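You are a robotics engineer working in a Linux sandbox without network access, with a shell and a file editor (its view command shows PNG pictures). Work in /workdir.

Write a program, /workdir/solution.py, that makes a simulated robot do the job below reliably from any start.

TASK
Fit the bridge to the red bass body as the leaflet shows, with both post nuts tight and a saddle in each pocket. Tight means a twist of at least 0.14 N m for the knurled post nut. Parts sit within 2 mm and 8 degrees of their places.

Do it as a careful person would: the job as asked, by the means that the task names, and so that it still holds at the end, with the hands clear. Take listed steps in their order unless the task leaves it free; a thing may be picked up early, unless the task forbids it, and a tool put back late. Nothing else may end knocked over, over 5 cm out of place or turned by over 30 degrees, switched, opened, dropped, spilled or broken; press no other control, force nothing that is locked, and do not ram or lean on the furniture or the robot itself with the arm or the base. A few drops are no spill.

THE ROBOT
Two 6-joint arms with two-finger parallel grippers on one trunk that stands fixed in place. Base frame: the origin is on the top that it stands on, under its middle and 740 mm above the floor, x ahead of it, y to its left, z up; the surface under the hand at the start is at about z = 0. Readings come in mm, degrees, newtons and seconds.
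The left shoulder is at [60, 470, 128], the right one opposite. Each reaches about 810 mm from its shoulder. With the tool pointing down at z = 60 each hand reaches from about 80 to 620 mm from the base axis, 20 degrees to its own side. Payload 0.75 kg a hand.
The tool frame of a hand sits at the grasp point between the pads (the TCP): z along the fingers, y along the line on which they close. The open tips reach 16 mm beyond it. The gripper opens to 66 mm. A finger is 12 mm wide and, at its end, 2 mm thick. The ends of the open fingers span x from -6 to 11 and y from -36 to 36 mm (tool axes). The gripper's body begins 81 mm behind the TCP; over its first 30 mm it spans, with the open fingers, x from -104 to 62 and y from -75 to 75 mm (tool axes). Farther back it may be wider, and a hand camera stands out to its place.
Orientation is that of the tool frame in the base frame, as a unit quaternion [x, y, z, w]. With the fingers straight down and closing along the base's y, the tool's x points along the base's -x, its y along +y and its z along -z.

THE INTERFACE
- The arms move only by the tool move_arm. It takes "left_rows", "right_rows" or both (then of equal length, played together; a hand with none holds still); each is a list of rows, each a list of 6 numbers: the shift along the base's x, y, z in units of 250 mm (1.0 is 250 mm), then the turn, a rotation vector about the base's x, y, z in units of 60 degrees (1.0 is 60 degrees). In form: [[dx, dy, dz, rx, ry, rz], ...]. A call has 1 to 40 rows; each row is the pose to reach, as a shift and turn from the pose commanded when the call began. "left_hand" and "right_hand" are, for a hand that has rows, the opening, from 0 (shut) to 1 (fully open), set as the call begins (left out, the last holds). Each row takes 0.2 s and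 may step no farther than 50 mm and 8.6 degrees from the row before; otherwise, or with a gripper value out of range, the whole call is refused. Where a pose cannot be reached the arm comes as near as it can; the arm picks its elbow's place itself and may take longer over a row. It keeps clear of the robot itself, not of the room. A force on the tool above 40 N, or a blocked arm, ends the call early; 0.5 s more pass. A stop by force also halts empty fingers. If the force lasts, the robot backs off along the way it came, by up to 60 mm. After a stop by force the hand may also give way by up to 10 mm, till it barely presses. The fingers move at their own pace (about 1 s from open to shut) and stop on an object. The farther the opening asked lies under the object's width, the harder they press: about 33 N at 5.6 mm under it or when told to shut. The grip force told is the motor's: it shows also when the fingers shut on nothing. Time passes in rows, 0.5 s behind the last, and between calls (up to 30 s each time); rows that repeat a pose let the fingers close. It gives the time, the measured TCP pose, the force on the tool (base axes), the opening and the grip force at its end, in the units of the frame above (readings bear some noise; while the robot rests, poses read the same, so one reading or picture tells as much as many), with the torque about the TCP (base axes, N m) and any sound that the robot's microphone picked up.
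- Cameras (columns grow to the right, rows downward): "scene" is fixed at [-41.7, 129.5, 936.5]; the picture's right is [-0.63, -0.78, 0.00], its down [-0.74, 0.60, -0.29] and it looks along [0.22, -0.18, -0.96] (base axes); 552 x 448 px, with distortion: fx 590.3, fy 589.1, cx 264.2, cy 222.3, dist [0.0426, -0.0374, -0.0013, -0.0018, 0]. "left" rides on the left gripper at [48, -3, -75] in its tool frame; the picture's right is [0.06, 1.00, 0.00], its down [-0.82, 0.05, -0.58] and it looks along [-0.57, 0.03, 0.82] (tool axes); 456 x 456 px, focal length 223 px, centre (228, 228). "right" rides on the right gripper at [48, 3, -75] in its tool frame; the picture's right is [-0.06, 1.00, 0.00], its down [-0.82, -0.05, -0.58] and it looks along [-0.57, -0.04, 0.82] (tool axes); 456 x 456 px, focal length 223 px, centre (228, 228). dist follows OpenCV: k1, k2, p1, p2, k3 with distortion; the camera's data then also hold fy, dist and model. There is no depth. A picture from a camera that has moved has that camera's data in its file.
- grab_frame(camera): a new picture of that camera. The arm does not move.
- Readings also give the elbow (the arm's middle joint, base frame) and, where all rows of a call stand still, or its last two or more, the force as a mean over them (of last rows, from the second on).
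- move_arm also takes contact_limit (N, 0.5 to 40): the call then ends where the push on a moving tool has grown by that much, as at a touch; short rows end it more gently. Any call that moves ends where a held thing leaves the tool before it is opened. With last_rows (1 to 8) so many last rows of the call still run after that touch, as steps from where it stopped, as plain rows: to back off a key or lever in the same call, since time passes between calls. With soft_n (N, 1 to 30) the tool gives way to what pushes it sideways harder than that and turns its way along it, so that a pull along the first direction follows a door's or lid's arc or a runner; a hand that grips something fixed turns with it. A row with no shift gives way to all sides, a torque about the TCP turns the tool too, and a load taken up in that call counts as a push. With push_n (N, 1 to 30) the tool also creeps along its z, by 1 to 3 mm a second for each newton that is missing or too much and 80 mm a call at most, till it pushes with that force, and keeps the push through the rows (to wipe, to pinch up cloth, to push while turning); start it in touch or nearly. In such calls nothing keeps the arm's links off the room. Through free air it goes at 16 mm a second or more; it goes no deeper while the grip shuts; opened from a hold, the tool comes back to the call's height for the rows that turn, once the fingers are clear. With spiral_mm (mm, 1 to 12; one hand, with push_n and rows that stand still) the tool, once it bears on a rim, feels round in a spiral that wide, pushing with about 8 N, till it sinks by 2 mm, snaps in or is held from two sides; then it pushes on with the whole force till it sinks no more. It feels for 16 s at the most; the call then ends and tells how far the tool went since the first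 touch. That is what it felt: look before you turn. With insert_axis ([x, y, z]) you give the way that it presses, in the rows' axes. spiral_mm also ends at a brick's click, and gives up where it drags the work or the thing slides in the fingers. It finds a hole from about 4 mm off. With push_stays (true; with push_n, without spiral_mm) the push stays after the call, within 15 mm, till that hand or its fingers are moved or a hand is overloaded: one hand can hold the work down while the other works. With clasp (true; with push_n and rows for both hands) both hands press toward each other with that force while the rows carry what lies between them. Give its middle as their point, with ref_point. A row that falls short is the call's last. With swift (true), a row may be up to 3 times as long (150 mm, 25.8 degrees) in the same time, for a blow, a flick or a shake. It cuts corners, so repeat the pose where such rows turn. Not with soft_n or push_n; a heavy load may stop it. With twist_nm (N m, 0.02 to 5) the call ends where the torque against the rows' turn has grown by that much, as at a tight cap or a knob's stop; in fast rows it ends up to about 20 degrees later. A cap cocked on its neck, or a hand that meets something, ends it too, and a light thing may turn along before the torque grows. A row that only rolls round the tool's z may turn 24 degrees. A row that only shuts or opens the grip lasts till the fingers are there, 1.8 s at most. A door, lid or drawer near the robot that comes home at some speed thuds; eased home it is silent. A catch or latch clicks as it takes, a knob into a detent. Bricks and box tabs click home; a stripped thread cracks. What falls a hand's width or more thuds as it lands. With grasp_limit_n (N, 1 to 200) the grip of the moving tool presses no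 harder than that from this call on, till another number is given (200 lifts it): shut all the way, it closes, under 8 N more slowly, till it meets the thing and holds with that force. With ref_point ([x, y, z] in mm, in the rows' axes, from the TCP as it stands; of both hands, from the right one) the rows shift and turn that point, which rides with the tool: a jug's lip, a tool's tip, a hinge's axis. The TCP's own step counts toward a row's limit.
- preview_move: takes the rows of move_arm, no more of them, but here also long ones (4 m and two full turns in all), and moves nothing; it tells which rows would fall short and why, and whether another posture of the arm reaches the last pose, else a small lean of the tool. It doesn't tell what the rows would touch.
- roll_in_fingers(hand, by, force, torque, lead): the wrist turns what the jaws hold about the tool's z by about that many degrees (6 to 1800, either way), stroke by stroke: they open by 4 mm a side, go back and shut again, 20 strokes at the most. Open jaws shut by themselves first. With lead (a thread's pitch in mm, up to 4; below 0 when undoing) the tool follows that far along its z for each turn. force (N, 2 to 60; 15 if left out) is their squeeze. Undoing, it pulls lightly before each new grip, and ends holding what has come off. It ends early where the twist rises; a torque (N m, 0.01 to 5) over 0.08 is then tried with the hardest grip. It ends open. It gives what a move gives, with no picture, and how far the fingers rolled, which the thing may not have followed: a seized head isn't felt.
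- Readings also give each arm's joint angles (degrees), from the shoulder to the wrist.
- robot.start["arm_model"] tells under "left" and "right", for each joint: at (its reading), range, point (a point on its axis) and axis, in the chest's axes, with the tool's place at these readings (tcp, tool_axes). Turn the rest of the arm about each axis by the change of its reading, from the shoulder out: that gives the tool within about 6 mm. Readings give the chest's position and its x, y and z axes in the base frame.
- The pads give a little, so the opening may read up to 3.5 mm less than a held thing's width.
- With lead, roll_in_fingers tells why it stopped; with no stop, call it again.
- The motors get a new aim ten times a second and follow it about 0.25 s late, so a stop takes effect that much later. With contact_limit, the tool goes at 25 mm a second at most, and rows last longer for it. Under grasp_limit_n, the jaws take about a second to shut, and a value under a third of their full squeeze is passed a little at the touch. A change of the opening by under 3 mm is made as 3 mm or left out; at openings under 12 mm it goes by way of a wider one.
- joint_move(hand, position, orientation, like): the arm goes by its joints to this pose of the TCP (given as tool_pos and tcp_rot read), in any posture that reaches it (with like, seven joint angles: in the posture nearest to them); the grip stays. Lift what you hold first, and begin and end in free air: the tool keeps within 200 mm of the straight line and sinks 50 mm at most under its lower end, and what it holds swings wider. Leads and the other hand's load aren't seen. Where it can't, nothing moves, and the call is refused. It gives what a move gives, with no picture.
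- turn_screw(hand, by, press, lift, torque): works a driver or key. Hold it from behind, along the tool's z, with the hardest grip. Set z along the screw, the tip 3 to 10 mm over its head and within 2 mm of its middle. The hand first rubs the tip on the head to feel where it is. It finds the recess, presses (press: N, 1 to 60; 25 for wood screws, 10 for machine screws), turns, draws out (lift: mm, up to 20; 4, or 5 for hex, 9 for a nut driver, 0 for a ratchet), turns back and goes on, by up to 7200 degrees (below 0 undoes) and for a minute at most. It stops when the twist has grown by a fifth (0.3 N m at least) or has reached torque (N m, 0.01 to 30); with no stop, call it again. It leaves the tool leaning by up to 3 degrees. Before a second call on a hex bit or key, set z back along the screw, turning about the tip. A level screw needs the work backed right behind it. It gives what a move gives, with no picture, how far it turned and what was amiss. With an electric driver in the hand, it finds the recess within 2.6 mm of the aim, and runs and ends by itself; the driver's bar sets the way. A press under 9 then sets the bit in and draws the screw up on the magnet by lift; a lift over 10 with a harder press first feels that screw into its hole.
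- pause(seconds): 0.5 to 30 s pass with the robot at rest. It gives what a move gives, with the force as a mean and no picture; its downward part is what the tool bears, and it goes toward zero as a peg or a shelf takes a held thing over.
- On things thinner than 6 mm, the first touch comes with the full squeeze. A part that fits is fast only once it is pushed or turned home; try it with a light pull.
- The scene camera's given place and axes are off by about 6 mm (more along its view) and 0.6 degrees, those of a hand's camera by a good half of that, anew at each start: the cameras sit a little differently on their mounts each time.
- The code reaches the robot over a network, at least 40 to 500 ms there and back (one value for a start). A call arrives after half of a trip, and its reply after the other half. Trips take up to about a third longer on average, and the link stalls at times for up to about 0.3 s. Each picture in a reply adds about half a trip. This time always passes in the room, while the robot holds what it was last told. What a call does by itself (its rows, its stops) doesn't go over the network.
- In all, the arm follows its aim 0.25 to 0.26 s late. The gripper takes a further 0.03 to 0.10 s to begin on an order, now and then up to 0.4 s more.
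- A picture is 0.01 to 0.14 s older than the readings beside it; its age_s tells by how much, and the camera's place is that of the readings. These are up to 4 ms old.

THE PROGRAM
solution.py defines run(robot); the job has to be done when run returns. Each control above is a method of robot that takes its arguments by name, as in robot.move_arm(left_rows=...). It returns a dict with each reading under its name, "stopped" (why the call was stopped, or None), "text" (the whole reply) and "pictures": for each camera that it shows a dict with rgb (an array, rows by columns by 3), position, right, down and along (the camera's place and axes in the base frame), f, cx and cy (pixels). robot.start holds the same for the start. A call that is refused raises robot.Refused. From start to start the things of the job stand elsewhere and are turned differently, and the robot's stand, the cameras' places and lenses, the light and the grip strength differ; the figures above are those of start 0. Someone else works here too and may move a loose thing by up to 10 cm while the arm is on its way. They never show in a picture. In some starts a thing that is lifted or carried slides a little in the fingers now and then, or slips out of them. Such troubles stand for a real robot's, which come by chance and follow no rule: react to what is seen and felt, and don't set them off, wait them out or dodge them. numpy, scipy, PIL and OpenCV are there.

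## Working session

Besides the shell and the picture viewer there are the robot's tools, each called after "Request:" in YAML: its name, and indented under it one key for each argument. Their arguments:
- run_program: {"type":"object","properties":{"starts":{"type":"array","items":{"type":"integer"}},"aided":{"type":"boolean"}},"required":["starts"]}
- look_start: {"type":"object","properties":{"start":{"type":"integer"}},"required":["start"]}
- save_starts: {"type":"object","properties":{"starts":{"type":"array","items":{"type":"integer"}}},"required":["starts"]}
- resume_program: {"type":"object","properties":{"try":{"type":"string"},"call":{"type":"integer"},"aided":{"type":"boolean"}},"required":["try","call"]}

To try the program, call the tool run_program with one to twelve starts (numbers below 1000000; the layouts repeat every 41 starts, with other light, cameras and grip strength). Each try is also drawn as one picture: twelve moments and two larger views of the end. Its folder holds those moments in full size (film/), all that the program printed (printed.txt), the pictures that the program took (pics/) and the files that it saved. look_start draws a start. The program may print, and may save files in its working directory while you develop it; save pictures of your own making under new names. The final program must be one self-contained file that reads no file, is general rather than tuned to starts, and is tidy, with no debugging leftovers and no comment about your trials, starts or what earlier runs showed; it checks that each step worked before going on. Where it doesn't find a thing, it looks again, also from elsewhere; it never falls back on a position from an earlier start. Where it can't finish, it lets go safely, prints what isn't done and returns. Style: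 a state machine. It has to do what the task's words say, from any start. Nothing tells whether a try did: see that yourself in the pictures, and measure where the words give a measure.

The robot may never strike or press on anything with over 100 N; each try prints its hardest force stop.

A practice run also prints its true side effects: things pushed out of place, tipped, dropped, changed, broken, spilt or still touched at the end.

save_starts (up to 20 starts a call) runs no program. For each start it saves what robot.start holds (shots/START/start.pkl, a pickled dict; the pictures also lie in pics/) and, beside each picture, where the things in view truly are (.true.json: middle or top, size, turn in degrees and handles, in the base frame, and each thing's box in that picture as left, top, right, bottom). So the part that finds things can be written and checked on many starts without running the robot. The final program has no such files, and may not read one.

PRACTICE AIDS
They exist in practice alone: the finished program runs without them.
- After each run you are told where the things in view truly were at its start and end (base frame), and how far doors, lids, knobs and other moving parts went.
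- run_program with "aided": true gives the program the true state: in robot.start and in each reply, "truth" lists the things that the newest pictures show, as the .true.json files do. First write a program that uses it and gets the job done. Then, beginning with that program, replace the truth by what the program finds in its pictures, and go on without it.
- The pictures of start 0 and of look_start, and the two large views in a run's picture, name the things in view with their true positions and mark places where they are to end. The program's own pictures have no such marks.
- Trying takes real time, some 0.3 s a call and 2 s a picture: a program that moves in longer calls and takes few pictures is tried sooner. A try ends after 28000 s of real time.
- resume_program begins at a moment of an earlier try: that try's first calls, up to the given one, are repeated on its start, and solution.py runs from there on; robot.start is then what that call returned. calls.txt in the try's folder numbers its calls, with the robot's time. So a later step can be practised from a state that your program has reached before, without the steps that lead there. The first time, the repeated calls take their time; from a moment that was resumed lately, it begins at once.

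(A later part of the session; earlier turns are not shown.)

```bash
cd /workdir && wc -l src/*.py && cat build.sh && cat src/1_geometry.py && cat src/2_vision.py
```

```text
   89 src/1_geometry.py
  460 src/2_vision.py
  221 src/3_arm.py
  151 src/4_world.py
  381 src/5_cell.py
  482 src/6_job.py
    6 src/9_run.py
   94 src/debug.py
 1884 total
#!/bin/bash
# build.sh [tail-file]: development build;  build.sh final: the clean program
cd /workdir
if [ "$1" = final ]; then cat src/[1-9]_*.py | grep -v '#dbg$' > solution.py
else cat src/[1-8]_*.py src/debug.py > tmp/lib.py; cat tmp/lib.py ${1:-src/9_run.py} > solution.py; fi
python3 -m py_compile solution.py
"""Fits the bridge to the bass body: the bar onto the posts, both nuts tight, four saddles in.

Lengths are in mm and angles in degrees.  A pose is a 4 x 4 matrix; a twist is a shift followed
by a rotation vector, both in the base's axes.  The arms' readings are some degrees off, so each
arm is calibrated from its own pictures, and every grasp and fit is steered by the hand's camera.
"""
from collections import Counter, namedtuple
from itertools import islice, product

import cv2
import numpy as np
from scipy import ndimage
from scipy.spatial.transform import Rotation


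class Setback(Exception):
    """A step did not work; the state machine decides how to go on."""


# ------------------------------------------------------------------ poses

def pose(position=(0, 0, 0), axes=np.eye(3)):
    T = np.eye(4)
    T[:3, :3], T[:3, 3] = axes, position
    return T


def rotation(vector):
    return cv2.Rodrigues(np.radians(np.asarray(vector, float)))[0]


def turn(x=0., y=0., z=0.):
    return pose(axes=rotation([x, y, z]))


def shift(x=0., y=0., z=0.):
    return pose([x, y, z])


def lying(x, y, yaw):
    """The pose of a thing that stands on the table."""
    return shift(x, y) @ turn(z=yaw)


def flattened(T):
    return lying(*T[:2, 3], yaw_of(T))


def inverse(T):
    return pose(-T[:3, :3].T @ T[:3, 3], T[:3, :3].T)


def moved(T, twist):
    return pose(T[:3, 3] + twist[:3], rotation(twist[3:]) @ T[:3, :3])


def between(A, B):
    """The twist that takes pose B to pose A."""
    spin = Rotation.from_matrix(A[:3, :3] @ B[:3, :3].T).as_rotvec(degrees=True)
    return np.r_[A[:3, 3] - B[:3, 3], spin]


def placed(T, points):
    return np.asarray(points) @ T[:3, :3].T + T[:3, 3]


def yaw_of(T):
    return np.degrees(np.arctan2(T[1, 0], T[0, 0]))


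def tilt_of(T):
    return np.degrees(np.arccos(np.clip(T[2, 2], -1, 1)))


def wrapped(angle, period=360):
    return (angle + period / 2) % period - period / 2


def norm(v):
    return np.linalg.norm(v, axis=-1)


def nearest_rotation(columns):
    u, _, v = np.linalg.svd(np.array(columns, float).T)
    return u @ v


DOWN = turn(y=180)


# ------------------------------------------------------------------ pictures

class View:
    """A hand camera's picture, white-balanced by the table, with the fingers masked out."""

    def __init__(self, picture, arm):
        self.arm, self.joints, self.opening = arm, arm.joints, arm.opening
        self.focal = picture['f']
        self.centre = np.array([picture['cx'], picture['cy']]) - 0.5
        self.rgb = picture['rgb']  #dbg
        image = cv2.GaussianBlur(picture['rgb'].astype(np.float32), (0, 0), 0.7)
        tint = self.tints(image)
        green = (tint.max(axis=2) < -0.06) & (tint.mean(axis=2) < -0.13) & (image[..., 1] > 40)
        if green.mean() > 0.08:
            red, blue = np.exp(np.array(TABLE_TINT) - np.median(tint[green], axis=0))
            arm.balance = np.array([red, 1, blue], np.float32)
        self.image = image * arm.balance
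        self.refresh()

    @staticmethod
    def tints(image):
        """Log ratios of red and of blue to green."""
        return np.log((image[..., ::2] + 4) / (image[..., 1:2] + 4))

    def refresh(self):
        """Takes over the arm's newest calibration."""
        self.tool = self.arm.true_pose(self.joints)
        self.pose = self.tool @ self.arm.mount
        hidden = np.zeros(self.image.shape[:2], np.uint8)
        for side in (1, -1):
            back, tip, front, heel, far = self.project(placed(self.tool, finger_corners(side, self.opening)))
            outline = [back + 6 * (far - back), back, tip, front, front + 6 * (heel - front)]
            cv2.fillPoly(hidden, [np.round(outline).astype(np.int32)], 1)
        self.hidden = cv2.dilate(hidden, np.ones((5, 5), np.uint8)) > 0

    def cover(self, points):
        """Masks out a convex solid with these corners."""
        outline = cv2.convexHull(np.round(self.project(points)).astype(np.int32))
        covered = cv2.fillConvexPoly(np.zeros(self.hidden.shape, np.uint8), outline, 1)
        self.hidden |= cv2.dilate(covered, np.ones((5, 5), np.uint8)) > 0

    def project(self, points):
        local = placed(inverse(self.pose), points)
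        return local[..., :2] / np.maximum(local[..., 2:], 1e-3) * self.focal + self.centre

    def on_level(self, pixels, height):
        flat = (np.asarray(pixels, float) - self.centre) / self.focal
        rays = np.concatenate([flat, np.ones_like(flat[..., :1])], axis=-1) @ self.pose[:3, :3].T
        return self.pose[:3, 3] + rays * (height - self.pose[2, 3]) / np.minimum(rays[..., 2:], -1e-3)

    def sample(self, pixels, image=None):
        pixels = pixels.astype(np.float32)
        return cv2.remap(self.image if image is None else image, pixels[..., 0], pixels[..., 1],
                         cv2.INTER_CUBIC, borderMode=cv2.BORDER_REPLICATE)

    def lookup(self, mask, pixels, border=3):
        """The mask at these pixels; False beyond the picture."""
        size = np.array(mask.shape[::-1])
        index = np.round(np.clip(pixels, -1, size)).astype(int)
        inside = ((index >= border) & (index < size - border)).all(axis=-1)
        index = np.clip(index, 0, size - 1)
        return inside & mask[index[..., 1], index[..., 0]]

    def shows(self, pixels):
        return self.lookup(~self.hidden, pixels)

    def colours(self):
        """Masks of the table, of brass, of the red body and of what is black, grey or white."""
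        red, blue = np.moveaxis(self.tints(cv2.GaussianBlur(self.image, (0, 0), 0.6)), 2, 0)
        table = (red + blue < -0.24) & (red < -0.05) & (blue > -0.5)
        brass = (blue < -0.5) & (red < 0.6)
        grey = ~table & (np.abs(red) < 0.3) & (np.abs(blue) < 0.33)
        return Colours(*(mask & ~self.hidden for mask in (table, brass, red > 0.6, grey)))


Colours = namedtuple('Colours', 'table brass red grey')
TABLE_TINT = (-0.2, -0.22)

# ------------------------------------------------------------------ edge models
# An edge point is a row: place, tangent, outward direction, and the colour weights whose sum
# falls on the way out (all zero: any change of colour).

ANY = np.zeros(3)
LIGHT = np.array([0.3, 0.55, 0.15])


def segment(a, b, outward, colour, step=1.5, margin=0.1):
    a, b = np.asarray(a, float), np.asarray(b, float)
    count = max(1, int(round(norm(b - a) / step)))
    share = margin + (1 - 2 * margin) * (np.arange(count) + 0.5) / count
    rest = np.r_[(b - a) / norm(b - a), outward, colour]
    return np.c_[a + share[:, None] * (b - a), np.tile(rest, (count, 1))]


def circle(centre, radius, colour, count=16):
    angle = (np.arange(count) + 0.5) * 2 * np.pi / count
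    out = np.c_[np.cos(angle), np.sin(angle), np.zeros(count)]
    return np.c_[np.asarray(centre) + radius * out, np.cross([0, 0, 1], out), out, np.tile(colour, (count, 1))]


def facing(edges, eye):
    return edges[((eye - edges[:, :3]) * edges[:, 6:9]).sum(axis=1) > 0]


def finger_corners(side, opening):
    """Corners of a finger's outline in the tool frame: three at the tip, two farther back."""
    corners = np.array([[8.54, 1.72, TIP], [8.3, 0, TIP], [-1.4, 0, TIP], [-17.9, 4.64, -30], [15.8, 17.4, -20]])
    corners[:, 1] = side * (corners[:, 1] + opening / 2)
    return corners


def finger_edges(opening):
    edges = []
    for side in (1, -1):
        back, tip, front, heel, far = finger_corners(side, opening)
        edges += [segment(tip, front, [0, -side, 0], -LIGHT, 1.2, 0.15),
                  segment(front, heel, [0, -side, 0], -LIGHT, 2), segment(back, far, [1, 0, 0], -LIGHT, 1.7)]
    return np.vstack(edges)


TIP = 15.9                                  # the fingers' ends along the tool's z
STRINGS = (np.arange(4) - 1.5) * 19
# The body's frame: on the table under the middle between the posts, x from post to post,
# y away from the neck.
FERRULES = np.array([[x, 41.7, 40.9] for x in STRINGS])
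POLES = np.array([[x, y, 48.4] for y in (-75.4, -160.4) for x in STRINGS])
POSTS = (50, -50)
BODY_TOP, WHEEL_TOP, POST_TOP = 40., 47., 65.
BAR_TOP, POCKET_DEPTH = 10., 4.
POCKETS = np.c_[STRINGS, -STRINGS * 2 / 19]
NUT_RADIUS, NUT_TOP = 8.8, 9.
SADDLE_END = 7.1
SADDLE_PROFILE = np.array([[6.15, 0], [6.15, 12.6], [1.05, 15.15], [-1.05, 15.15], [-6.15, 12.6], [-6.15, 0]])
RIDGE = np.array([[x, 0, 15.15] for x in (-4, 0, 4)])

BODY_EDGES = np.vstack([circle(c, 2.05, -LIGHT, 12) for c in FERRULES] + [circle(c, 3.95, LIGHT) for c in POLES])


def bar_outline(height=BAR_TOP):
    edges = []
    for side in (1, -1):
        edges += [segment([-54, 14 * side, height], [54, 14 * side, height], [0, side, 0], LIGHT, 2.5, 0),
                  segment([63 * side, -5, height], [63 * side, 5, height], [side, 0, 0], LIGHT, 2, 0)]
        for across in (1, -1):
            arc = circle([54 * side, 5 * across, height], 9, LIGHT, 20)
            edges.append(arc[(arc[:, 6] * side > 0) & (arc[:, 7] * across > 0)])
    return np.vstack(edges)


def pocket_rim(x, y):
    middle, half = np.array([x, y, BAR_TOP]), np.array([7.4, 6.4, 0])
    return np.vstack([segment(middle + half * (out - along), middle + half * (out + along), out, -LIGHT, 2.2, 0.12)
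                      for out in np.array([[1, 0, 0], [-1, 0, 0], [0, 1, 0], [0, -1, 0]])
                      for along in [np.cross([0, 0, 1], out)]])


POCKET_EDGES = np.vstack([pocket_rim(*pocket) for pocket in POCKETS])
BAR_EDGES = np.vstack([bar_outline(), POCKET_EDGES] + [circle([x, 0, BAR_TOP], 3.2, -LIGHT, 14) for x in POSTS])


def nut_edges(eye):
    side = np.cross([0, 0, 1], eye) / (norm(eye[:2]) + 1e-9)
    edges = [segment(NUT_RADIUS * out, NUT_RADIUS * out + [0, 0, NUT_TOP], out, ANY, 2) for out in (side, -side)]
    for z, seen in ((0, eye[2] < -15), (NUT_TOP, eye[2] > NUT_TOP + 15)):
        rim = circle([0, 0, z], NUT_RADIUS, ANY, 36)
        edges += [rim, circle([0, 0, z], 3.35, ANY, 14)] if seen else [facing(rim, eye)]
    return np.vstack(edges)


def saddle_edges(eye):
    """The edges of the saddle, a prism with a ridge along its x, that the eye can see."""
    edges, following = [], np.roll(SADDLE_PROFILE, -1, axis=0)
    seen = ((eye[1:] - SADDLE_PROFILE) * (following - SADDLE_PROFILE)[:, ::-1] * [1, -1]).sum(axis=1) > 0
    for i, (a, b) in enumerate(zip(SADDLE_PROFILE, following)):
        edges += [segment([end, *a], [end, *b], [end, 0, 0], ANY, 1, 0.12) for end in (SADDLE_END, -SADDLE_END)
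                  if seen[i] or eye[0] / end > 1]
        if seen[i] != seen[i - 1] or (i not in (2, 3) and seen[i]):
            edges.append(segment([SADDLE_END, *a], [-SADDLE_END, *a], [0, 0, 1], ANY, 1.2, 0.08))
    return np.vstack(edges)


EDGES = {'body': lambda eye: BODY_EDGES, 'bar': lambda eye: BAR_EDGES, 'nut': nut_edges, 'saddle': saddle_edges}
CORNERS = {'bar': np.array([[x, y, z] for x in (63, -63) for y in (14, -14) for z in (0, BAR_TOP)]),
           'nut': np.vstack([circle([0, 0, z], NUT_RADIUS, ANY)[:, :3] for z in (0, NUT_TOP)]),
           'saddle': np.array([[x, y, z] for x in (SADDLE_END, -SADDLE_END) for y, z in SADDLE_PROFILE])}
MIDDLE = {'bar': shift(z=5), 'nut': shift(z=4.5), 'saddle': shift(z=7)}
FLIPPED = shift(z=NUT_TOP) @ turn(x=180)    # a nut on its other face, which looks the same
# the ways in which a part can lie on a flat surface, upright first, with the turns about z that differ
RESTS = {'bar': [(turn(), [0])], 'nut': [(turn(), [0]), (turn(x=90), range(0, 180, 15))],
         'saddle': [(turn(), range(0, 180, 15))] + [(rest, range(0, 360, 15))
                                                    for rest in (turn(x=90), turn(y=90), turn(x=153.4))]}


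def middle_of(kind, X):
    return (X @ MIDDLE[kind])[:3, 3]


def resting(kind, attitude, x=0., y=0., level=0.):
    """The pose of a part with this attitude that has its middle over (x, y) and its lowest corner on the level."""
    X = attitude @ inverse(MIDDLE[kind])
    return shift(x, y, level - placed(X, CORNERS[kind])[:, 2].min()) @ X


# ------------------------------------------------------------------ fitting a model to a picture

Fit = namedtuple('Fit', 'pose covariance matched share')


def edge_normals(view, X, edges):
    """The edge points of a model at the pose X, their pixels, and their outward normals in the picture."""
    points = placed(X, edges[:, :3])
    pixels = view.project(points)
    along = view.project(points + 0.2 * edges[:, 3:6] @ X[:3, :3].T) - pixels
    outward = view.project(points + 0.02 * edges[:, 6:9] @ X[:3, :3].T) - pixels
    normal = np.c_[along[:, 1], -along[:, 0]] / (norm(along)[:, None] + 1e-9)
    return points, pixels, normal * np.where((normal * outward).sum(axis=1) < 0, -1, 1)[:, None]


def find_edges(view, X, edges, reach):
    """For each edge point: where its edge lies in the picture, the normal, the strength, and if it shows."""
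    _, pixels, normal = edge_normals(view, X, edges)
    steps = np.arange(-reach - 1, reach + 1.01, 0.5)
    profile = view.sample(pixels[:, None] + steps[:, None] * normal[:, None])
    fall, colour = profile[:, :-2] - profile[:, 2:], edges[:, None, 9:]
    fall = np.where(colour.any(axis=2), (fall * colour).sum(axis=2), norm(fall) / 1.7)
    before, here, after, steps = fall[:, :-2], fall[:, 1:-1], fall[:, 2:], steps[2:-2]
    peaks = np.where((here >= before) & (here > after), here, 0)
    best = np.arange(len(edges)), np.argmax(peaks * np.exp(-0.5 * (steps / reach) ** 2), axis=1)
    bend = np.minimum(before[best] - 2 * here[best] + after[best], -1e-6)
    offset = steps[best[1]] + np.clip(0.25 * (before[best] - after[best]) / bend, -0.5, 0.5)
    found = pixels + offset[:, None] * normal
    shown = view.shows(pixels)
    return found, normal, peaks[best] * (shown & view.shows(found)), shown


def pixel_slopes(view, X, points, normal):
    """How far points move along their normals in the picture for a twist of the pose X."""
    local = placed(inverse(view.pose), points)
    depth = np.maximum(local[:, 2:], 1)
    slope = np.c_[normal, -(normal * local[:, :2]).sum(axis=1, keepdims=True) / depth] * view.focal / depth
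    slope = slope @ view.pose[:3, :3].T
    return np.c_[slope, np.radians(np.cross(points - X[:3, 3], slope))]


def fit_edges(view, model, expected, spread, start=None, reaches=(4, 3, 2, 1.5, 1.5), frame=np.eye(4)):
    """Robustly fits a model's edges.  `spread` is the doubt in the expected pose, along and about the frame's axes."""
    axes = np.kron(np.eye(2), frame[:3, :3])
    X, prior = expected if start is None else start, axes / np.square(spread) @ axes.T
    for reach in reaches:
        edges = model(placed(inverse(X), view.pose[:3, 3]))
        found, normal, strength, shown = find_edges(view, X, edges, reach)
        trust = np.clip((strength - 2) / 6, 0, 1)
        for stage in (1, 2, 3):
            points = placed(X, edges[:, :3])
            miss = ((found - view.project(points)) * normal).sum(axis=1)
            slopes = pixel_slopes(view, X, points, normal)
            weight = 4 * trust / (1 + (miss / max(0.45, 0.45 * reach / stage)) ** 2) ** 2
            normal_matrix = slopes.T @ (slopes * weight[:, None]) + prior
            X = moved(X, np.linalg.solve(normal_matrix, slopes.T @ (weight * miss) - prior @ between(X, expected)))
    good = (trust > 0.2) & (np.abs(miss) < 0.7)
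    fit = Fit(X, np.linalg.inv(normal_matrix), int(good.sum()), good.sum() / max(shown.sum(), 1))
    DBG.fit(view, fit, points, good, shown)  #dbg
    return fit


def quality(fit):
    return fit.matched * fit.share


def slide_edges(view, model, X, reach=7):
    """Slides a model about in the picture.  Returns how well it meets edges at best, and its pose there."""
    edges = model(placed(inverse(X), view.pose[:3, 3]))
    points, pixels, normal = edge_normals(view, X, edges)
    shifts = np.mgrid[-reach:reach + 1, -reach:reach + 1].reshape(2, -1).T
    pixels = pixels + shifts[:, None]
    fall = norm(view.sample(pixels - normal / 2) - view.sample(pixels + normal / 2))
    scores, middle = (fall / (fall + 14)).mean(axis=1), points.mean(axis=0)
    return scores.max(), shift(*view.on_level(view.project(middle) + shifts[scores.argmax()], middle[2]) - middle) @ X


def search_edges(view, kind, guesses, spread):
    """The best fit of a part near any of these rough poses."""
    slid = sorted((slide_edges(view, EDGES[kind], X) for X in guesses), key=lambda entry: -entry[0])
    return max((fit_edges(view, EDGES[kind], X, spread, reaches=(2.5, 2, 1.5, 1.5)) for _, X in slid[:4]), key=quality)


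def groove_contrast(view, X):
    """How much more the colour changes across the middle of a saddle's roof, at the string's groove, than beside it."""
    x = np.arange(-5.5, 5.6, 0.5)
    lines = [np.c_[x, np.tile([y, 15.6 - abs(y) / 2], (len(x), 1))] for y in (-2.5, -1.5, -0.5, 0.5, 1.5, 2.5)]
    change = norm(np.diff(view.sample(view.project(placed(X, lines))), axis=1)).mean(axis=0)
    off_middle = np.abs(x[1:] + x[:-1]) / 2
    return change[off_middle < 1.5].mean() / (change[off_middle > 3].max() + 1)


def credit(view, kind, fit):
    """How well the picture bears a fit out: the share of its edges that show, less if a saddle lacks its groove."""
    eye = placed(inverse(fit.pose), view.pose[:3, 3])
    roof_shows = eye[2] > 0.6 * norm(eye) and view.shows(view.project(placed(fit.pose, RIDGE))).all()
    smooth = kind == 'saddle' and roof_shows and groove_contrast(view, fit.pose) < 1
    return fit.share * min(1, fit.matched / 20) - 0.5 * smooth


# ------------------------------------------------------------------ finding things in a picture

def ring_kernel(radius):
    middle = int(radius + 1)
    kernel = np.zeros((2 * middle + 1, 2 * middle + 1), np.uint8)
    angle = np.arange(12) * np.pi / 6
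    kernel[tuple(np.round(middle + radius * np.array([np.sin(angle), np.cos(angle)])).astype(int))] = 1
    return kernel


def find_marks(view):
    """Pixels of light spots on dark (the pickups' poles) and of dark spots in light rings (the ferrules)."""
    green, brightest = np.log(np.maximum(view.image[..., 1], 0) + 12), view.image.max(axis=2)
    poles = ferrules = np.zeros_like(green)
    for radius in (3, 4.2, 6, 8.5, 12, 17):
        around = np.log(cv2.dilate(brightest, ring_kernel(radius)) + 12)
        poles = np.maximum(poles, cv2.GaussianBlur(green, (0, 0), radius / 5) - around)
        around = cv2.erode(green, ring_kernel(0.55 * radius))
        ferrules = np.maximum(ferrules, around - cv2.GaussianBlur(green, (0, 0), radius / 10))
    return [cv2.connectedComponentsWithStats(((score > least) & ~view.hidden).astype(np.uint8))[3][1:]
            for score, least in ((poles, 0.35), (ferrules, 0.2))]


def rows_of_marks(view, pixels, height):
    """Poses of rows of marks that are spaced like the strings (one inner mark may be missing)."""
    spots = view.on_level(pixels, height)[:, :2]
    for i, j in zip(*np.nonzero(np.abs(norm(spots[:, None] - spots) - 57) < 11)):
        inner = spots[i] + np.array([[1 / 3], [2 / 3]]) * (spots[j] - spots[i])
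        if norm(spots[:, None] - inner).min() < 1.5:
            along = spots[j] - spots[i]
            yield lying(*(spots[i] + spots[j]) / 2, np.degrees(np.arctan2(along[1], along[0])))


def find_body(view, spread, expected):
    """The body's pose from its poles and ferrules, wherever it lies in the picture; or None.

    The poles alone don't tell which way round it lies, so they only serve near the expected pose.
    """
    poles, ferrules = find_marks(view)
    on_red = cv2.blur(view.colours().red.astype(np.float32), (101, 101)) > 0.05
    poles, ferrules = poles[view.lookup(on_red, poles)], ferrules[view.lookup(on_red, ferrules)]
    if len(poles) < 3:
        return None
    marks, found = np.vstack([POLES, FERRULES]), np.vstack([poles, ferrules])
    unlike = 1e3 * ((np.arange(len(marks)) < len(POLES))[:, None] != (np.arange(len(found)) < len(poles)))
    prior, best, best_score = np.diag(1 / np.square(spread, dtype=float)), None, 6.5
    for guess in [row @ shift(y=-y) for row in rows_of_marks(view, poles, POLES[0, 2]) for y in POLES[::4, 1]]:
        X = guess
        for tolerance in (2, 14, 8, 4, 2):
            points = placed(X, marks)
            pixels = view.project(points)
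            gaps = norm(pixels[:, None] - found) + unlike
            near = gaps.min(axis=1) < 1 + tolerance * view.focal / norm(points - view.pose[:3, 3])
            miss = (found[gaps.argmin(axis=1)] - pixels)[near].T.ravel()
            slopes = np.vstack([pixel_slopes(view, X, points[near], np.tile(n, (near.sum(), 1))) for n in np.eye(2)])
            X = moved(X, np.linalg.solve(slopes.T @ slopes + prior, slopes.T @ miss - prior @ between(X, guess)))
        twist = between(X, guess)
        score = near.sum() - 0.1 * twist @ prior @ twist
        familiar = expected is not None and norm((X - expected)[:2, 3]) < 60 and X[:3, 0] @ expected[:3, 0] > 0.9
        if score > best_score and near[:4].any() and (near[8:].sum() > 1 or familiar):
            best, best_score = X, score
    return best


def find_parts(view):
    """Kind and rough pose of the loose parts on the table, and the mask of the table with these parts."""
    colours, parts = view.colours(), []
    clear = colours.table.copy()
    for mask, kinds in ((colours.brass, ('saddle',)), (colours.grey, ('nut', 'bar'))):
        mask = cv2.morphologyEx(mask.astype(np.uint8), cv2.MORPH_OPEN if len(kinds) > 1 else cv2.MORPH_CLOSE,
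                                np.ones((3, 3), np.uint8))
        for contour in cv2.findContours(mask, cv2.RETR_EXTERNAL, cv2.CHAIN_APPROX_NONE)[0]:
            if len(contour) < 10:
                continue
            blob = cv2.drawContours(np.zeros_like(mask), [contour], 0, 1, -1)
            rim = cv2.dilate(blob, np.ones((9, 9), np.uint8)) > cv2.dilate(blob, np.ones((5, 5), np.uint8))
            middle = view.on_level(np.argwhere(blob).mean(axis=0)[::-1], 7)
            ray = middle - view.pose[:3, 3]
            steep = -ray[2] / norm(ray)
            apart = colours.table[rim].mean() > (0.45 if steep > 0.85 or len(contour) > 150 else 0.7)
            if steep < 0.5 or norm(ray) > 560 or not apart or not view.shows(contour[:, 0]).all():
                continue
            outline = view.on_level(contour[:, 0], 7)[:, :2].astype(np.float32)
            size = np.sqrt(cv2.contourArea(outline) * steep) + norm(ray) / view.focal
            centre, sides, angle = cv2.minAreaRect(outline)
            long, short = max(sides), min(sides)
            darker = np.median(view.image[blob > 0, 1]) < 0.9 * np.median(view.image[rim, 1])
            if 'saddle' in kinds and 10 < size < 21 and long * steep < 30:
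                parts.append(('saddle', lying(*middle[:2], 0)))
            elif 'nut' in kinds and 11.5 < size < 21 and long * steep < 26 and darker:
                parts.append(('nut', lying(*middle[:2], 0)))
            elif 'bar' in kinds and 108 < long < 146 and 20 < short < 44 and not darker:
                rough = lying(*centre, angle + 90 * (sides[1] > sides[0]))
                fit = fit_edges(view, EDGES['bar'], rough, [8, 8, 4, 1, 1, 5], reaches=(5, 4, 3, 2, 1.5))
                if fit.share < 0.55:
                    continue
                parts.append(('bar', lying(*view.on_level(view.project(placed(fit.pose, [0, 0, 7])), 7)[:2],
                                           yaw_of(fit.pose))))
            else:
                continue
            clear |= cv2.dilate(blob, np.ones((7, 7), np.uint8)) > 0
    return parts, clear


def likely_spots(view, kind, spots):
    """Rough poses, among these spots, at which a patch has the part's colour and shape on any background."""
    colours, bright = view.colours(), view.image.max(axis=2)
    dark = bright < 0.6 * cv2.blur(bright, (61, 61))
    mask = {'bar': colours.grey & ~dark, 'nut': dark & ~colours.red & ~view.hidden, 'saddle': colours.brass}[kind]
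    if kind == 'bar':
        inner, outer = (np.array([[x, y, 0] for x in range(-56, 57, 16) for y in (-half, half)]) for half in (10, 22))
        outer, yaws = np.r_[outer, [[x, y, 0] for x in (-72, 72) for y in (-8, 0, 8)]], range(0, 180, 5)
    else:
        inner, outer, yaws = circle([0, 0, 0], 5, ANY, 8)[:, :3], circle([0, 0, 0], 15, ANY, 12)[:, :3], [0]

    def covered(points, yaw):
        return view.lookup(mask, view.project(spots[:, None] + placed(turn(z=yaw), points))).mean(axis=1)

    scores = np.array([covered(inner, yaw) - covered(outer, yaw) for yaw in yaws])
    for _ in range(6):
        yaw, spot = np.unravel_index(scores.argmax(), scores.shape)
        if scores[yaw, spot] < 0.4:
            return
        yield shift(*spots[spot]) @ turn(z=yaws[yaw])
        scores[:, norm(spots - spots[spot]) < 9] = 0


def fallen_fits(view, kind, spot, levels):
    """Fits of a part whose middle shows at this spot: lying each way up on each of these levels, and leaning."""
    pixel, fits = view.project(spot[:3, 3]), []
    for level in levels:
        x, y, _ = view.on_level(pixel, level + MIDDLE[kind][2, 3] + 1)
        flat = [search_edges(view, kind, [resting(kind, turn(z=yaw_of(spot) + yaw) @ rest, x, y, level) for yaw in yaws],
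                             [4, 4, 1.5, 0.5, 0.5, 15]) for rest, yaws in RESTS[kind]]
        fits += flat
        if level > 0:
            guesses = [shift(*view.on_level(pixel, level + rise)) @ turn(z=yaw_of(flat[0].pose)) @ turn(x, y)
                       @ inverse(MIDDLE[kind]) for rise, x, y in product((7, 13), (0, 20, -20), (0, 8, -8, 20, -20))]
            fits.append(search_edges(view, kind, guesses, [4, 4, 4, 10, 10, 10]))
    return fits


def fit_in_all(views, kind, X):
    """Refines a part's pose in several pictures.  Returns how well they bear it out, and the pose."""
    flat = lies_flat(kind, X)
    for spread in ([3, 3, 1.5, 0.5, 0.5, 8] if flat else [3, 3, 3, 8, 8, 8],) * 2 + ([1.2, 1.2, 1, 0.5, 0.5, 1.5],):
        fits = [search_edges(view, kind, [X], spread) for view in views]
        twists = np.array([between(fit.pose, X) for fit in fits])
        weights = np.linalg.inv([fit.covariance + 0.4 * np.eye(6) for fit in fits])
        X = moved(X, np.linalg.solve(weights.sum(axis=0), np.einsum('nij,nj->i', weights, twists)))
    strays = 0.08 * np.maximum(0, norm(twists[:, :3]) - 1.5) + 0.06 * (not flat)
    return np.mean([credit(view, kind, fit) for view, fit in zip(views, fits)] - strays), X


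def lies_flat(kind, X):
    return any(abs(tilt_of(X) - tilt) < 3 for tilt in [180] + [tilt_of(rest) for rest, _ in RESTS[kind]])
```

```bash
cd /workdir && cat src/3_arm.py src/4_world.py
```

```text
# ------------------------------------------------------------------ the arms

ROW_UNITS = np.array([250] * 3 + [60] * 3)
FULL_OPENING = 66.
STICTION = np.array([0.2, 0.8, 0.4, 0.4, 0.45, 0.4])       # how far each joint's aim may be off before it moves
FINGERTIPS = shift(z=TIP)


class Arm:
    """One arm with its hand camera.

    `joints` are the angles as read, `aim` those at which it would rest without friction.  `errors`
    holds the joints' offsets, the shoulder's shift and a twist of the camera about the fingertips.
    """

    def __init__(self, robot, side):
        self.robot, self.side = robot, side
        model, picture = robot.start['arm_model'][side], robot.start['pictures'][side]
        used = [i for i, (low, high) in enumerate(model['range']) if high > low]
        chest = np.array(robot.start['chest position'])
        self.home, self.limits = np.array(model['at'])[used], np.array(model['range'])[used]
        self.pivots, self.axes = np.array(model['point'])[used] + chest, np.array(model['axis'])[used]
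        self.axes /= norm(self.axes)[:, None]
        self.home_pose = pose(chest + model['tcp'], nearest_rotation(model['tool_axes']))
        self.shoulder = self.pivots[1]
        self.span = norm(np.diff(self.pivots[[1, 2, 4]], axis=0)).sum()
        self.wrist = placed(inverse(self.home_pose), self.pivots[4])
        self.clockwise = np.sign(self.axes[5] @ self.home_pose[:3, 2])
        self.errors, self.balance = np.zeros(15), np.ones(3, np.float32)
        self.joints = self.home
        self.take(robot.start)
        self.aim, self.trim = self.joints, np.zeros(6)
        self.commanded = self.command(self.aim)
        camera = pose(picture['position'], nearest_rotation([picture[key] for key in ('right', 'down', 'along')]))
        self.first_mount = inverse(self.chain(self.joints)[0]) @ camera

    # kinematics

    def chain(self, q):
        """The tool's pose and each joint's axis and pivot at the angles q."""
        R, t, axes, pivots = np.eye(3), np.zeros(3), [], []
        for axis, pivot, angle in zip(self.axes, self.pivots, q - self.home):
            axes.append(R @ axis)
            pivots.append(R @ pivot + t)
            R = R @ rotation(axis * angle)
            t = pivots[-1] - R @ pivot
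        return pose(t, R) @ self.home_pose, np.array(axes), np.array(pivots)

    @staticmethod
    def twists(axes, pivots, point):
        """The twist at a point for one degree about each axis, as columns."""
        return np.vstack([np.radians(np.cross(axes, point - pivots)).T, axes.T])

    def converge(self, T, q):
        for _ in range(40):
            reached, axes, pivots = self.chain(q)
            miss = between(T, reached)
            if np.abs(miss).max() < 1e-3:
                break
            J = self.twists(axes, pivots, reached[:3, 3])
            step = np.linalg.solve(J.T @ J + 1e-4 * np.eye(6), J.T @ miss)
            q = q + step * min(1, 15 / np.abs(step[:5]).max())
        return q, np.abs(miss).max() < 0.01

    def true_pose(self, q):
        return shift(*self.errors[6:9]) @ self.chain(q + self.errors[:6])[0]

    @property
    def tool(self):
        return self.true_pose(self.joints)

    @property
    def mount(self):
        return moved(FINGERTIPS, self.errors[9:]) @ inverse(FINGERTIPS) @ self.first_mount

    def stretch(self, T):
        """How far short of a straight arm the tool's pose T is."""
        return self.span - norm(placed(T, self.wrist) - self.errors[6:9] - self.shoulder)

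    def in_reach(self, T):
        """T, leant about the fingertips as far as it takes to reach it."""
        axis = np.cross(T[:3, 3] - self.shoulder, [0, 0, 1])
        for lean in np.arange(0, 12, 0.25):
            leant = moved(T @ FINGERTIPS, np.r_[0, 0, 0, lean * axis / norm(axis)]) @ inverse(FINGERTIPS)
            if self.stretch(leant) > 9:
                break
        return leant

    def solve(self, T, near=None):
        """The joint angles that truly put the tool at T, or None."""
        if not 4 < self.stretch(T) < 400:
            return None
        seed = (self.home if near is None else near).copy()
        if near is None:
            was, now = (p[:2] - self.shoulder[:2] for p in (self.pivots[4], placed(T, self.wrist)))
            seed[0] += self.axes[0, 2] * np.degrees(np.arctan2(was[0] * now[1] - was[1] * now[0], was @ now))
        q, reached = self.converge(shift(*-self.errors[6:9]) @ T, seed + self.errors[:6])
        q = q - self.errors[:6]
        if near is None:
            q = wrapped(q)
        within = (q > self.limits[:, 0] + 2).all() and (q < self.limits[:, 1] - 2).all()
        return q if reached and within and abs(q[3]) < 75 and q[4] > 15 else None

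    def sag(self, q):
        """How far the joints give under the arm's weight."""
        T, axes, pivots = self.chain(q)
        elbow, wrist, tool = (np.cross(axes, point - pivots)[:, 2] / -1000 for point in (pivots[2], pivots[4], T[:3, 3]))
        return np.array([0, 2.5 * elbow[1] - 0.8 * wrist[1] + 2.1 * tool[1], 3 * wrist[2] - 1.5 * tool[2],
                         3.5 * tool[3], 3.5 * tool[4], 0])

    def command(self, q):
        """The pose to command so that the arm rests at the angles q."""
        return self.chain(q - self.sag(q) + self.trim)[0]

    # talking to the robot

    def take(self, reply):
        self.reply = reply
        axes = Rotation.from_quat(reply[self.side + '_tcp_rot']).as_matrix()
        seed = np.delete(reply[self.side + '_joint angles'], 2)
        self.joints = self.converge(pose(reply[self.side + '_tool_pos'], axes), seed)[0]
        self.opening = reply[self.side + '_width']
        return reply

    def look(self):
        picture = self.robot.grab_frame(camera=self.side)['pictures'][self.side]
        DBG.look(self)  #dbg
        return View(picture, self)

    def play(self, aims, opening=None, **options):
        """Moves through these aims.  Returns why the robot stopped early, or None."""
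        if opening is not None:
            options[self.side + '_hand'] = opening / FULL_OPENING
        for first in range(0, len(aims), 40):
            batch = aims[first:first + 40]
            rows = [(between(self.command(q), self.commanded) / ROW_UNITS).tolist() for q in batch]
            reply = self.take(self.robot.move_arm(**{self.side + '_rows': rows}, **options))
            self.aim = self.joints if reply['stopped'] else batch[-1]
            self.commanded = self.command(self.aim)
            if reply['stopped']:
                return reply['stopped']
        return None

    def follow(self, aims, **options):
        stopped = self.play(aims, **options)
        if stopped:
            raise Setback(f'the {self.side} arm: {stopped}')

    # motions

    def sweep(self, start, goal, pace=1.):
        """Aims on the straight way in joint space."""
        fine = start + np.linspace(0, 1, 9)[:, None] * (goal - start)
        poses = [self.chain(q)[0] for q in fine]
        steps = np.array([between(A, B) for A, B in zip(poses[1:], poses)])
        count = int(np.ceil(8 * max(norm(steps[:, :3]).max() / 30, norm(steps[:, 3:]).max() / 7, 1e-3) / pace))
        return list(start + np.linspace(0, 1, count + 1)[1:, None] * (goal - start))

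    def line(self, T, step=6.):
        """Aims on the straight way of the tool to T."""
        start, q, aims = self.true_pose(self.aim), self.aim, []
        way = between(T, start)
        count = int(np.ceil(max(norm(way[:3]) / step, norm(way[3:]) / 4, 1e-3)))
        for share in np.linspace(0, 1, count + 1)[1:]:
            q = self.solve(moved(start, share * way), q)
            if q is None:
                raise Setback('a pose is out of reach')
            aims.append(q)
        return aims

    def settle(self, aims, rows=26, lead=True, trust=1., **options):
        """Follows the aims and ends with a fading shake, so that friction leaves no joint behind."""
        swing = norm((self.chain(aims[-1] + STICTION)[0] - self.chain(aims[-1] - STICTION)[0])[:3, 3])
        size = np.r_[np.full(len(aims), 1.2 if lead else 0), np.linspace(min(1.8, 48 / swing), 0, rows)]
        aims = list(aims) + [aims[-1]] * rows
        self.follow([q + STICTION * s * (-1) ** i for i, (q, s) in enumerate(zip(aims, size))], **options)
        DBG.landing(self)  #dbg
        learnt = trust * (not self.blocked) * (self.joints - self.aim)
        self.aim, self.trim = self.aim + learnt, self.trim - learnt

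    @property
    def blocked(self):
        return self.reply[self.side + '_wrist_force'][2] > 8

    def glide(self, T, **options):
        self.settle(self.line(T), **options)

    def miss(self, T):
        """The twist from the tool to T, in the tool's axes."""
        return between(inverse(self.tool) @ T, np.eye(4))

    def land(self, T, tolerance, tries=8):
        """Glides to T until the readings put the tool there.  The tolerance grows with each try."""
        for attempt in range(tries):
            misses = [between(inverse(tool) @ T, np.eye(4)) for tool in (self.tool, self.true_pose(self.aim))]
            if (np.abs(misses) < (0.88 + 0.12 * attempt) * np.array(tolerance)).all():
                break
            self.glide(T, trust=0.4)
            DBG.note('  land', self.miss(T), np.array(self.reply[self.side + '_wrist_force']))  #dbg
            if self.blocked:
                break

    @property
    def rolled(self):
        return self.clockwise * self.aim[5]

    def roll(self, angle, step=20., **options):
        """Turns the last joint to this angle, counted clockwise."""
        goal = np.r_[self.aim[:5], self.clockwise * angle]
        count = int(np.ceil(abs(angle - self.rolled) / step + 1e-6))
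        return self.play(list(np.linspace(self.aim, goal, count + 1)[1:]) + [goal] * 2, **options)

    def nudge(self):
        """Rolls the wrist on by a small step.  Returns the twist that it then exerts, its own friction included."""
        self.roll(self.rolled + 3, 1.5)
        return -self.chain(self.joints)[0][:3, 2] @ self.reply[self.side + '_wrist_torque']

    def set_fingers(self, opening, **options):
        self.play([self.aim] * 5, opening, **options)


# ------------------------------------------------------------------ what is known of the table

class Thing:
    """The body or a loose part.

    A `doubtful` part may have toppled; `tried` are the tool's poses in which taking it came to nothing.
    """

    def __init__(self, kind, X, doubtful=False):
        self.kind, self.pose, self.doubtful, self.tried = kind, X, doubtful, []

    @property
    def middle(self):
        return middle_of(self.kind, self.pose)


Sighting = namedtuple('Sighting', 'arm joints thing local root')
ARM_DOUBT = np.array([2, 1, 1, 5, 2, 4] + [2, 2, 2] + [0.15, 0.15, 0.4, 0.25, 0.25, 0.25])
SIGHTING_DOUBT = np.array([0.3, 0.3, 0.3, 0.12, 0.12, 0.12])
PLANAR = [0, 1, 5]                          # the parts of a twist that leave a thing flat on the table


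class Calibration:
    """Finds both arms' errors, and the things' poses, that explain all sightings best."""

    def __init__(self, arms):
        self.arms, self.sightings = arms, []

    def add(self, view, thing, X, root):
        self.sightings.append(Sighting(view.arm, view.joints, thing, inverse(view.pose) @ X, root))

    def add_pose(self, view, thing, fit):
        far = max(1, norm(fit.pose[:3, 3] - view.pose[:3, 3]) / 200)
        covariance = fit.covariance + np.diag((far * SIGHTING_DOUBT) ** 2)
        self.add(view, thing, fit.pose, np.linalg.inv(np.linalg.cholesky(covariance)))

    def add_bearing(self, view, thing, X, doubt):
        across = np.linalg.svd((placed(X, [0, 0, 7]) - view.pose[:3, 3])[None])[2][1:]
        self.add(view, thing, X, np.c_[across / doubt, np.zeros((2, 3))])

    def solve(self):
        things = list(dict.fromkeys(sighting.thing for sighting in self.sightings))
        for rounds_left in range(4, -1, -1):
            stiffness = np.r_[np.tile(ARM_DOUBT ** -2, 2), np.full(3 * len(things), 1e-4)]
            matrix = np.diag(stiffness)
            pull = -stiffness * np.r_[self.arms[0].errors, self.arms[1].errors, np.zeros(3 * len(things))]
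            for sighting in self.sightings:
                miss, slopes = self.linearise(sighting)
                index = np.r_[15 * self.arms.index(sighting.arm) + np.arange(15),
                              30 + 3 * things.index(sighting.thing) + np.arange(3)]
                weight = 1 / (1 + miss @ miss / (16 * 6 ** rounds_left))
                matrix[np.ix_(index, index)] += weight * slopes.T @ slopes
                pull[index] -= weight * slopes.T @ miss
            step = np.linalg.solve(matrix, pull)
            for arm, change in zip(self.arms, step[:30].reshape(2, 15)):
                arm.errors = arm.errors + change
            for thing, (x, y, yaw) in zip(things, step[30:].reshape(-1, 3)):
                thing.pose = moved(thing.pose, np.array([x, y, 0, 0, 0, yaw]))

    @staticmethod
    def linearise(sighting):
        arm = sighting.arm
        tool, axes, pivots = arm.chain(sighting.joints + arm.errors[:6])
        seen = tool @ arm.mount @ sighting.local
        slopes = np.c_[arm.twists(axes, pivots, seen[:3, 3]), np.eye(6)[:, :3],
                       np.vstack([tool[:3, :3], np.zeros((3, 3))]),
                       arm.twists(tool[:3, :3].T, (tool @ FINGERTIPS)[:3, 3], seen[:3, 3]), -np.eye(6)[:, PLANAR]]
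        miss = between(shift(*arm.errors[6:9]) @ seen, sighting.thing.pose)
        return sighting.root @ miss, sighting.root @ slopes


def hand_hull(opening):
    """Spheres (x, y, z, radius in the tool frame) that stand for the fingers, the gripper and the wrist."""
    back = np.array([0, 10, 22, 36, 50, 65, 80.])
    fingers = [[x, side * (opening / 2 + y), TIP - b, 0] for b in back for side in (1, -1)
               for x in (-1.4 - 0.36 * b, 3.5, 8.5 + 0.2 * b) for y in (0.1 * b, 1.7 + 0.44 * b)]
    gripper = [[x, y, z, 0] for x in np.linspace(-104, 62, 6) for y in np.linspace(-75, 75, 5) for z in (-81, -111)]
    return np.array(fingers + gripper + [[55, 0, -85, 25], [0, 0, -150, 50], [0, 0, -200, 50]])


def part_hull(kind):
    if kind == 'bar':
        return np.array([[x, y, 4, 7] for x in np.linspace(-56, 56, 11) for y in (-7, 7)])
    return np.array([[0, 0, 7, 10.]])


class Terrain:
    """Distances to all that stands on the table, from where the pictures show bare table."""

    CELL = 4.
    CORNER = np.array([-100., -480., 0.])
    CELLS = np.stack(np.mgrid[:200, :240, :1], axis=-1)[:, :, 0] * CELL + CORNER

    def __init__(self):
        self.bare, self.built = np.zeros(self.CELLS.shape[:2], bool), False
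        self.height = self.distance = None

    def add(self, view, clear):
        near = norm(self.CELLS - view.pose[:3, 3]) < 2.1 * view.pose[2, 3]
        self.bare |= view.lookup(clear, view.project(self.CELLS)) & near

    def build(self, body, slots):
        cells = self.CELLS
        taken = ndimage.maximum_filter(ndimage.minimum_filter(~self.bare, 3), 3)
        x, y, _ = np.moveaxis(placed(inverse(body), cells), 2, 0)
        on_body = (np.abs(x) < 156) & (y > -355) & (y < 94)
        tall = ~ndimage.binary_opening(self.bare, np.ones((3, 3))) & ~on_body
        tall = ndimage.maximum_filter(ndimage.minimum_filter(tall, 27), 27)
        tall |= np.maximum.accumulate(tall & (cells[..., 0] > body[0, 3] + 120), axis=0)
        run = np.cumsum(tall, axis=0)
        run -= np.maximum.accumulate(np.where(tall, 0, run), axis=0)
        height = self.height = np.where(taken, np.where(on_body, BODY_TOP, 28.), 0)
        height[tall] = np.minimum(265, 10 + 2.05 * self.CELL * run[tall])       # a leaflet leans back
        height[norm(cells) < 50] = 40
        height[norm(cells) < 28] = 400                                          # the robot's own mast
        blocks = [(0, row, 47, 20, POLES[0, 2]) for row in POLES[::4, 1]]
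        blocks += [block for post in POSTS for block in ((post, 0, 9, 9, WHEEL_TOP), (post, 0, 4, 4, POST_TOP))]
        blocks += [(*slot.pose[:2, 3], *CORNERS[slot.kind].max(axis=0) + [0, 0, slot.pose[2, 3]])
                   for slot in slots if slot.filled]
        for middle_x, middle_y, half_x, half_y, top in blocks:
            inside = (np.abs(x - middle_x) < half_x) & (np.abs(y - middle_y) < half_y)
            height[inside] = np.maximum(height[inside], top)
        solid = np.arange(72) * self.CELL + 1 < height[..., None]
        distance = ndimage.distance_transform_edt(~solid) - ndimage.distance_transform_edt(solid)
        self.distance, self.built = (self.CELL * (distance - 0.5 * np.sign(distance))).astype(np.float32), True

    def around(self, point, radius):
        """The points of the surface within this distance of a point, seen from above."""
        near = norm((self.CELLS - point)[..., :2]) < radius
        return np.c_[self.CELLS[near][:, :2], self.height[near]]

    def clearance(self, spheres, parts=()):
        """The least gap between these spheres and the terrain or the parts."""
        index = (spheres[:, :3] - self.CORNER) / self.CELL
        gap = (ndimage.map_coordinates(self.distance, index.T, order=1, mode='nearest') - spheres[:, 3]).min()
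        low = spheres[spheres[:, 2] < 100]
        for part in parts if len(low) else ():
            other = carried(part.pose, part_hull(part.kind))
            gap = min(gap, (norm(low[:, None, :3] - other[:, :3]) - low[:, 3:] - other[:, 3]).min())
        return gap


def carried(T, spheres):
    return np.c_[placed(T, spheres[:, :3]), spheres[:, 3]]


def crowding(gap, wanted=9.):
    """The cost of coming this near to something."""
    return max(0, wanted - gap) + 5 * max(0, 2 - gap)
```

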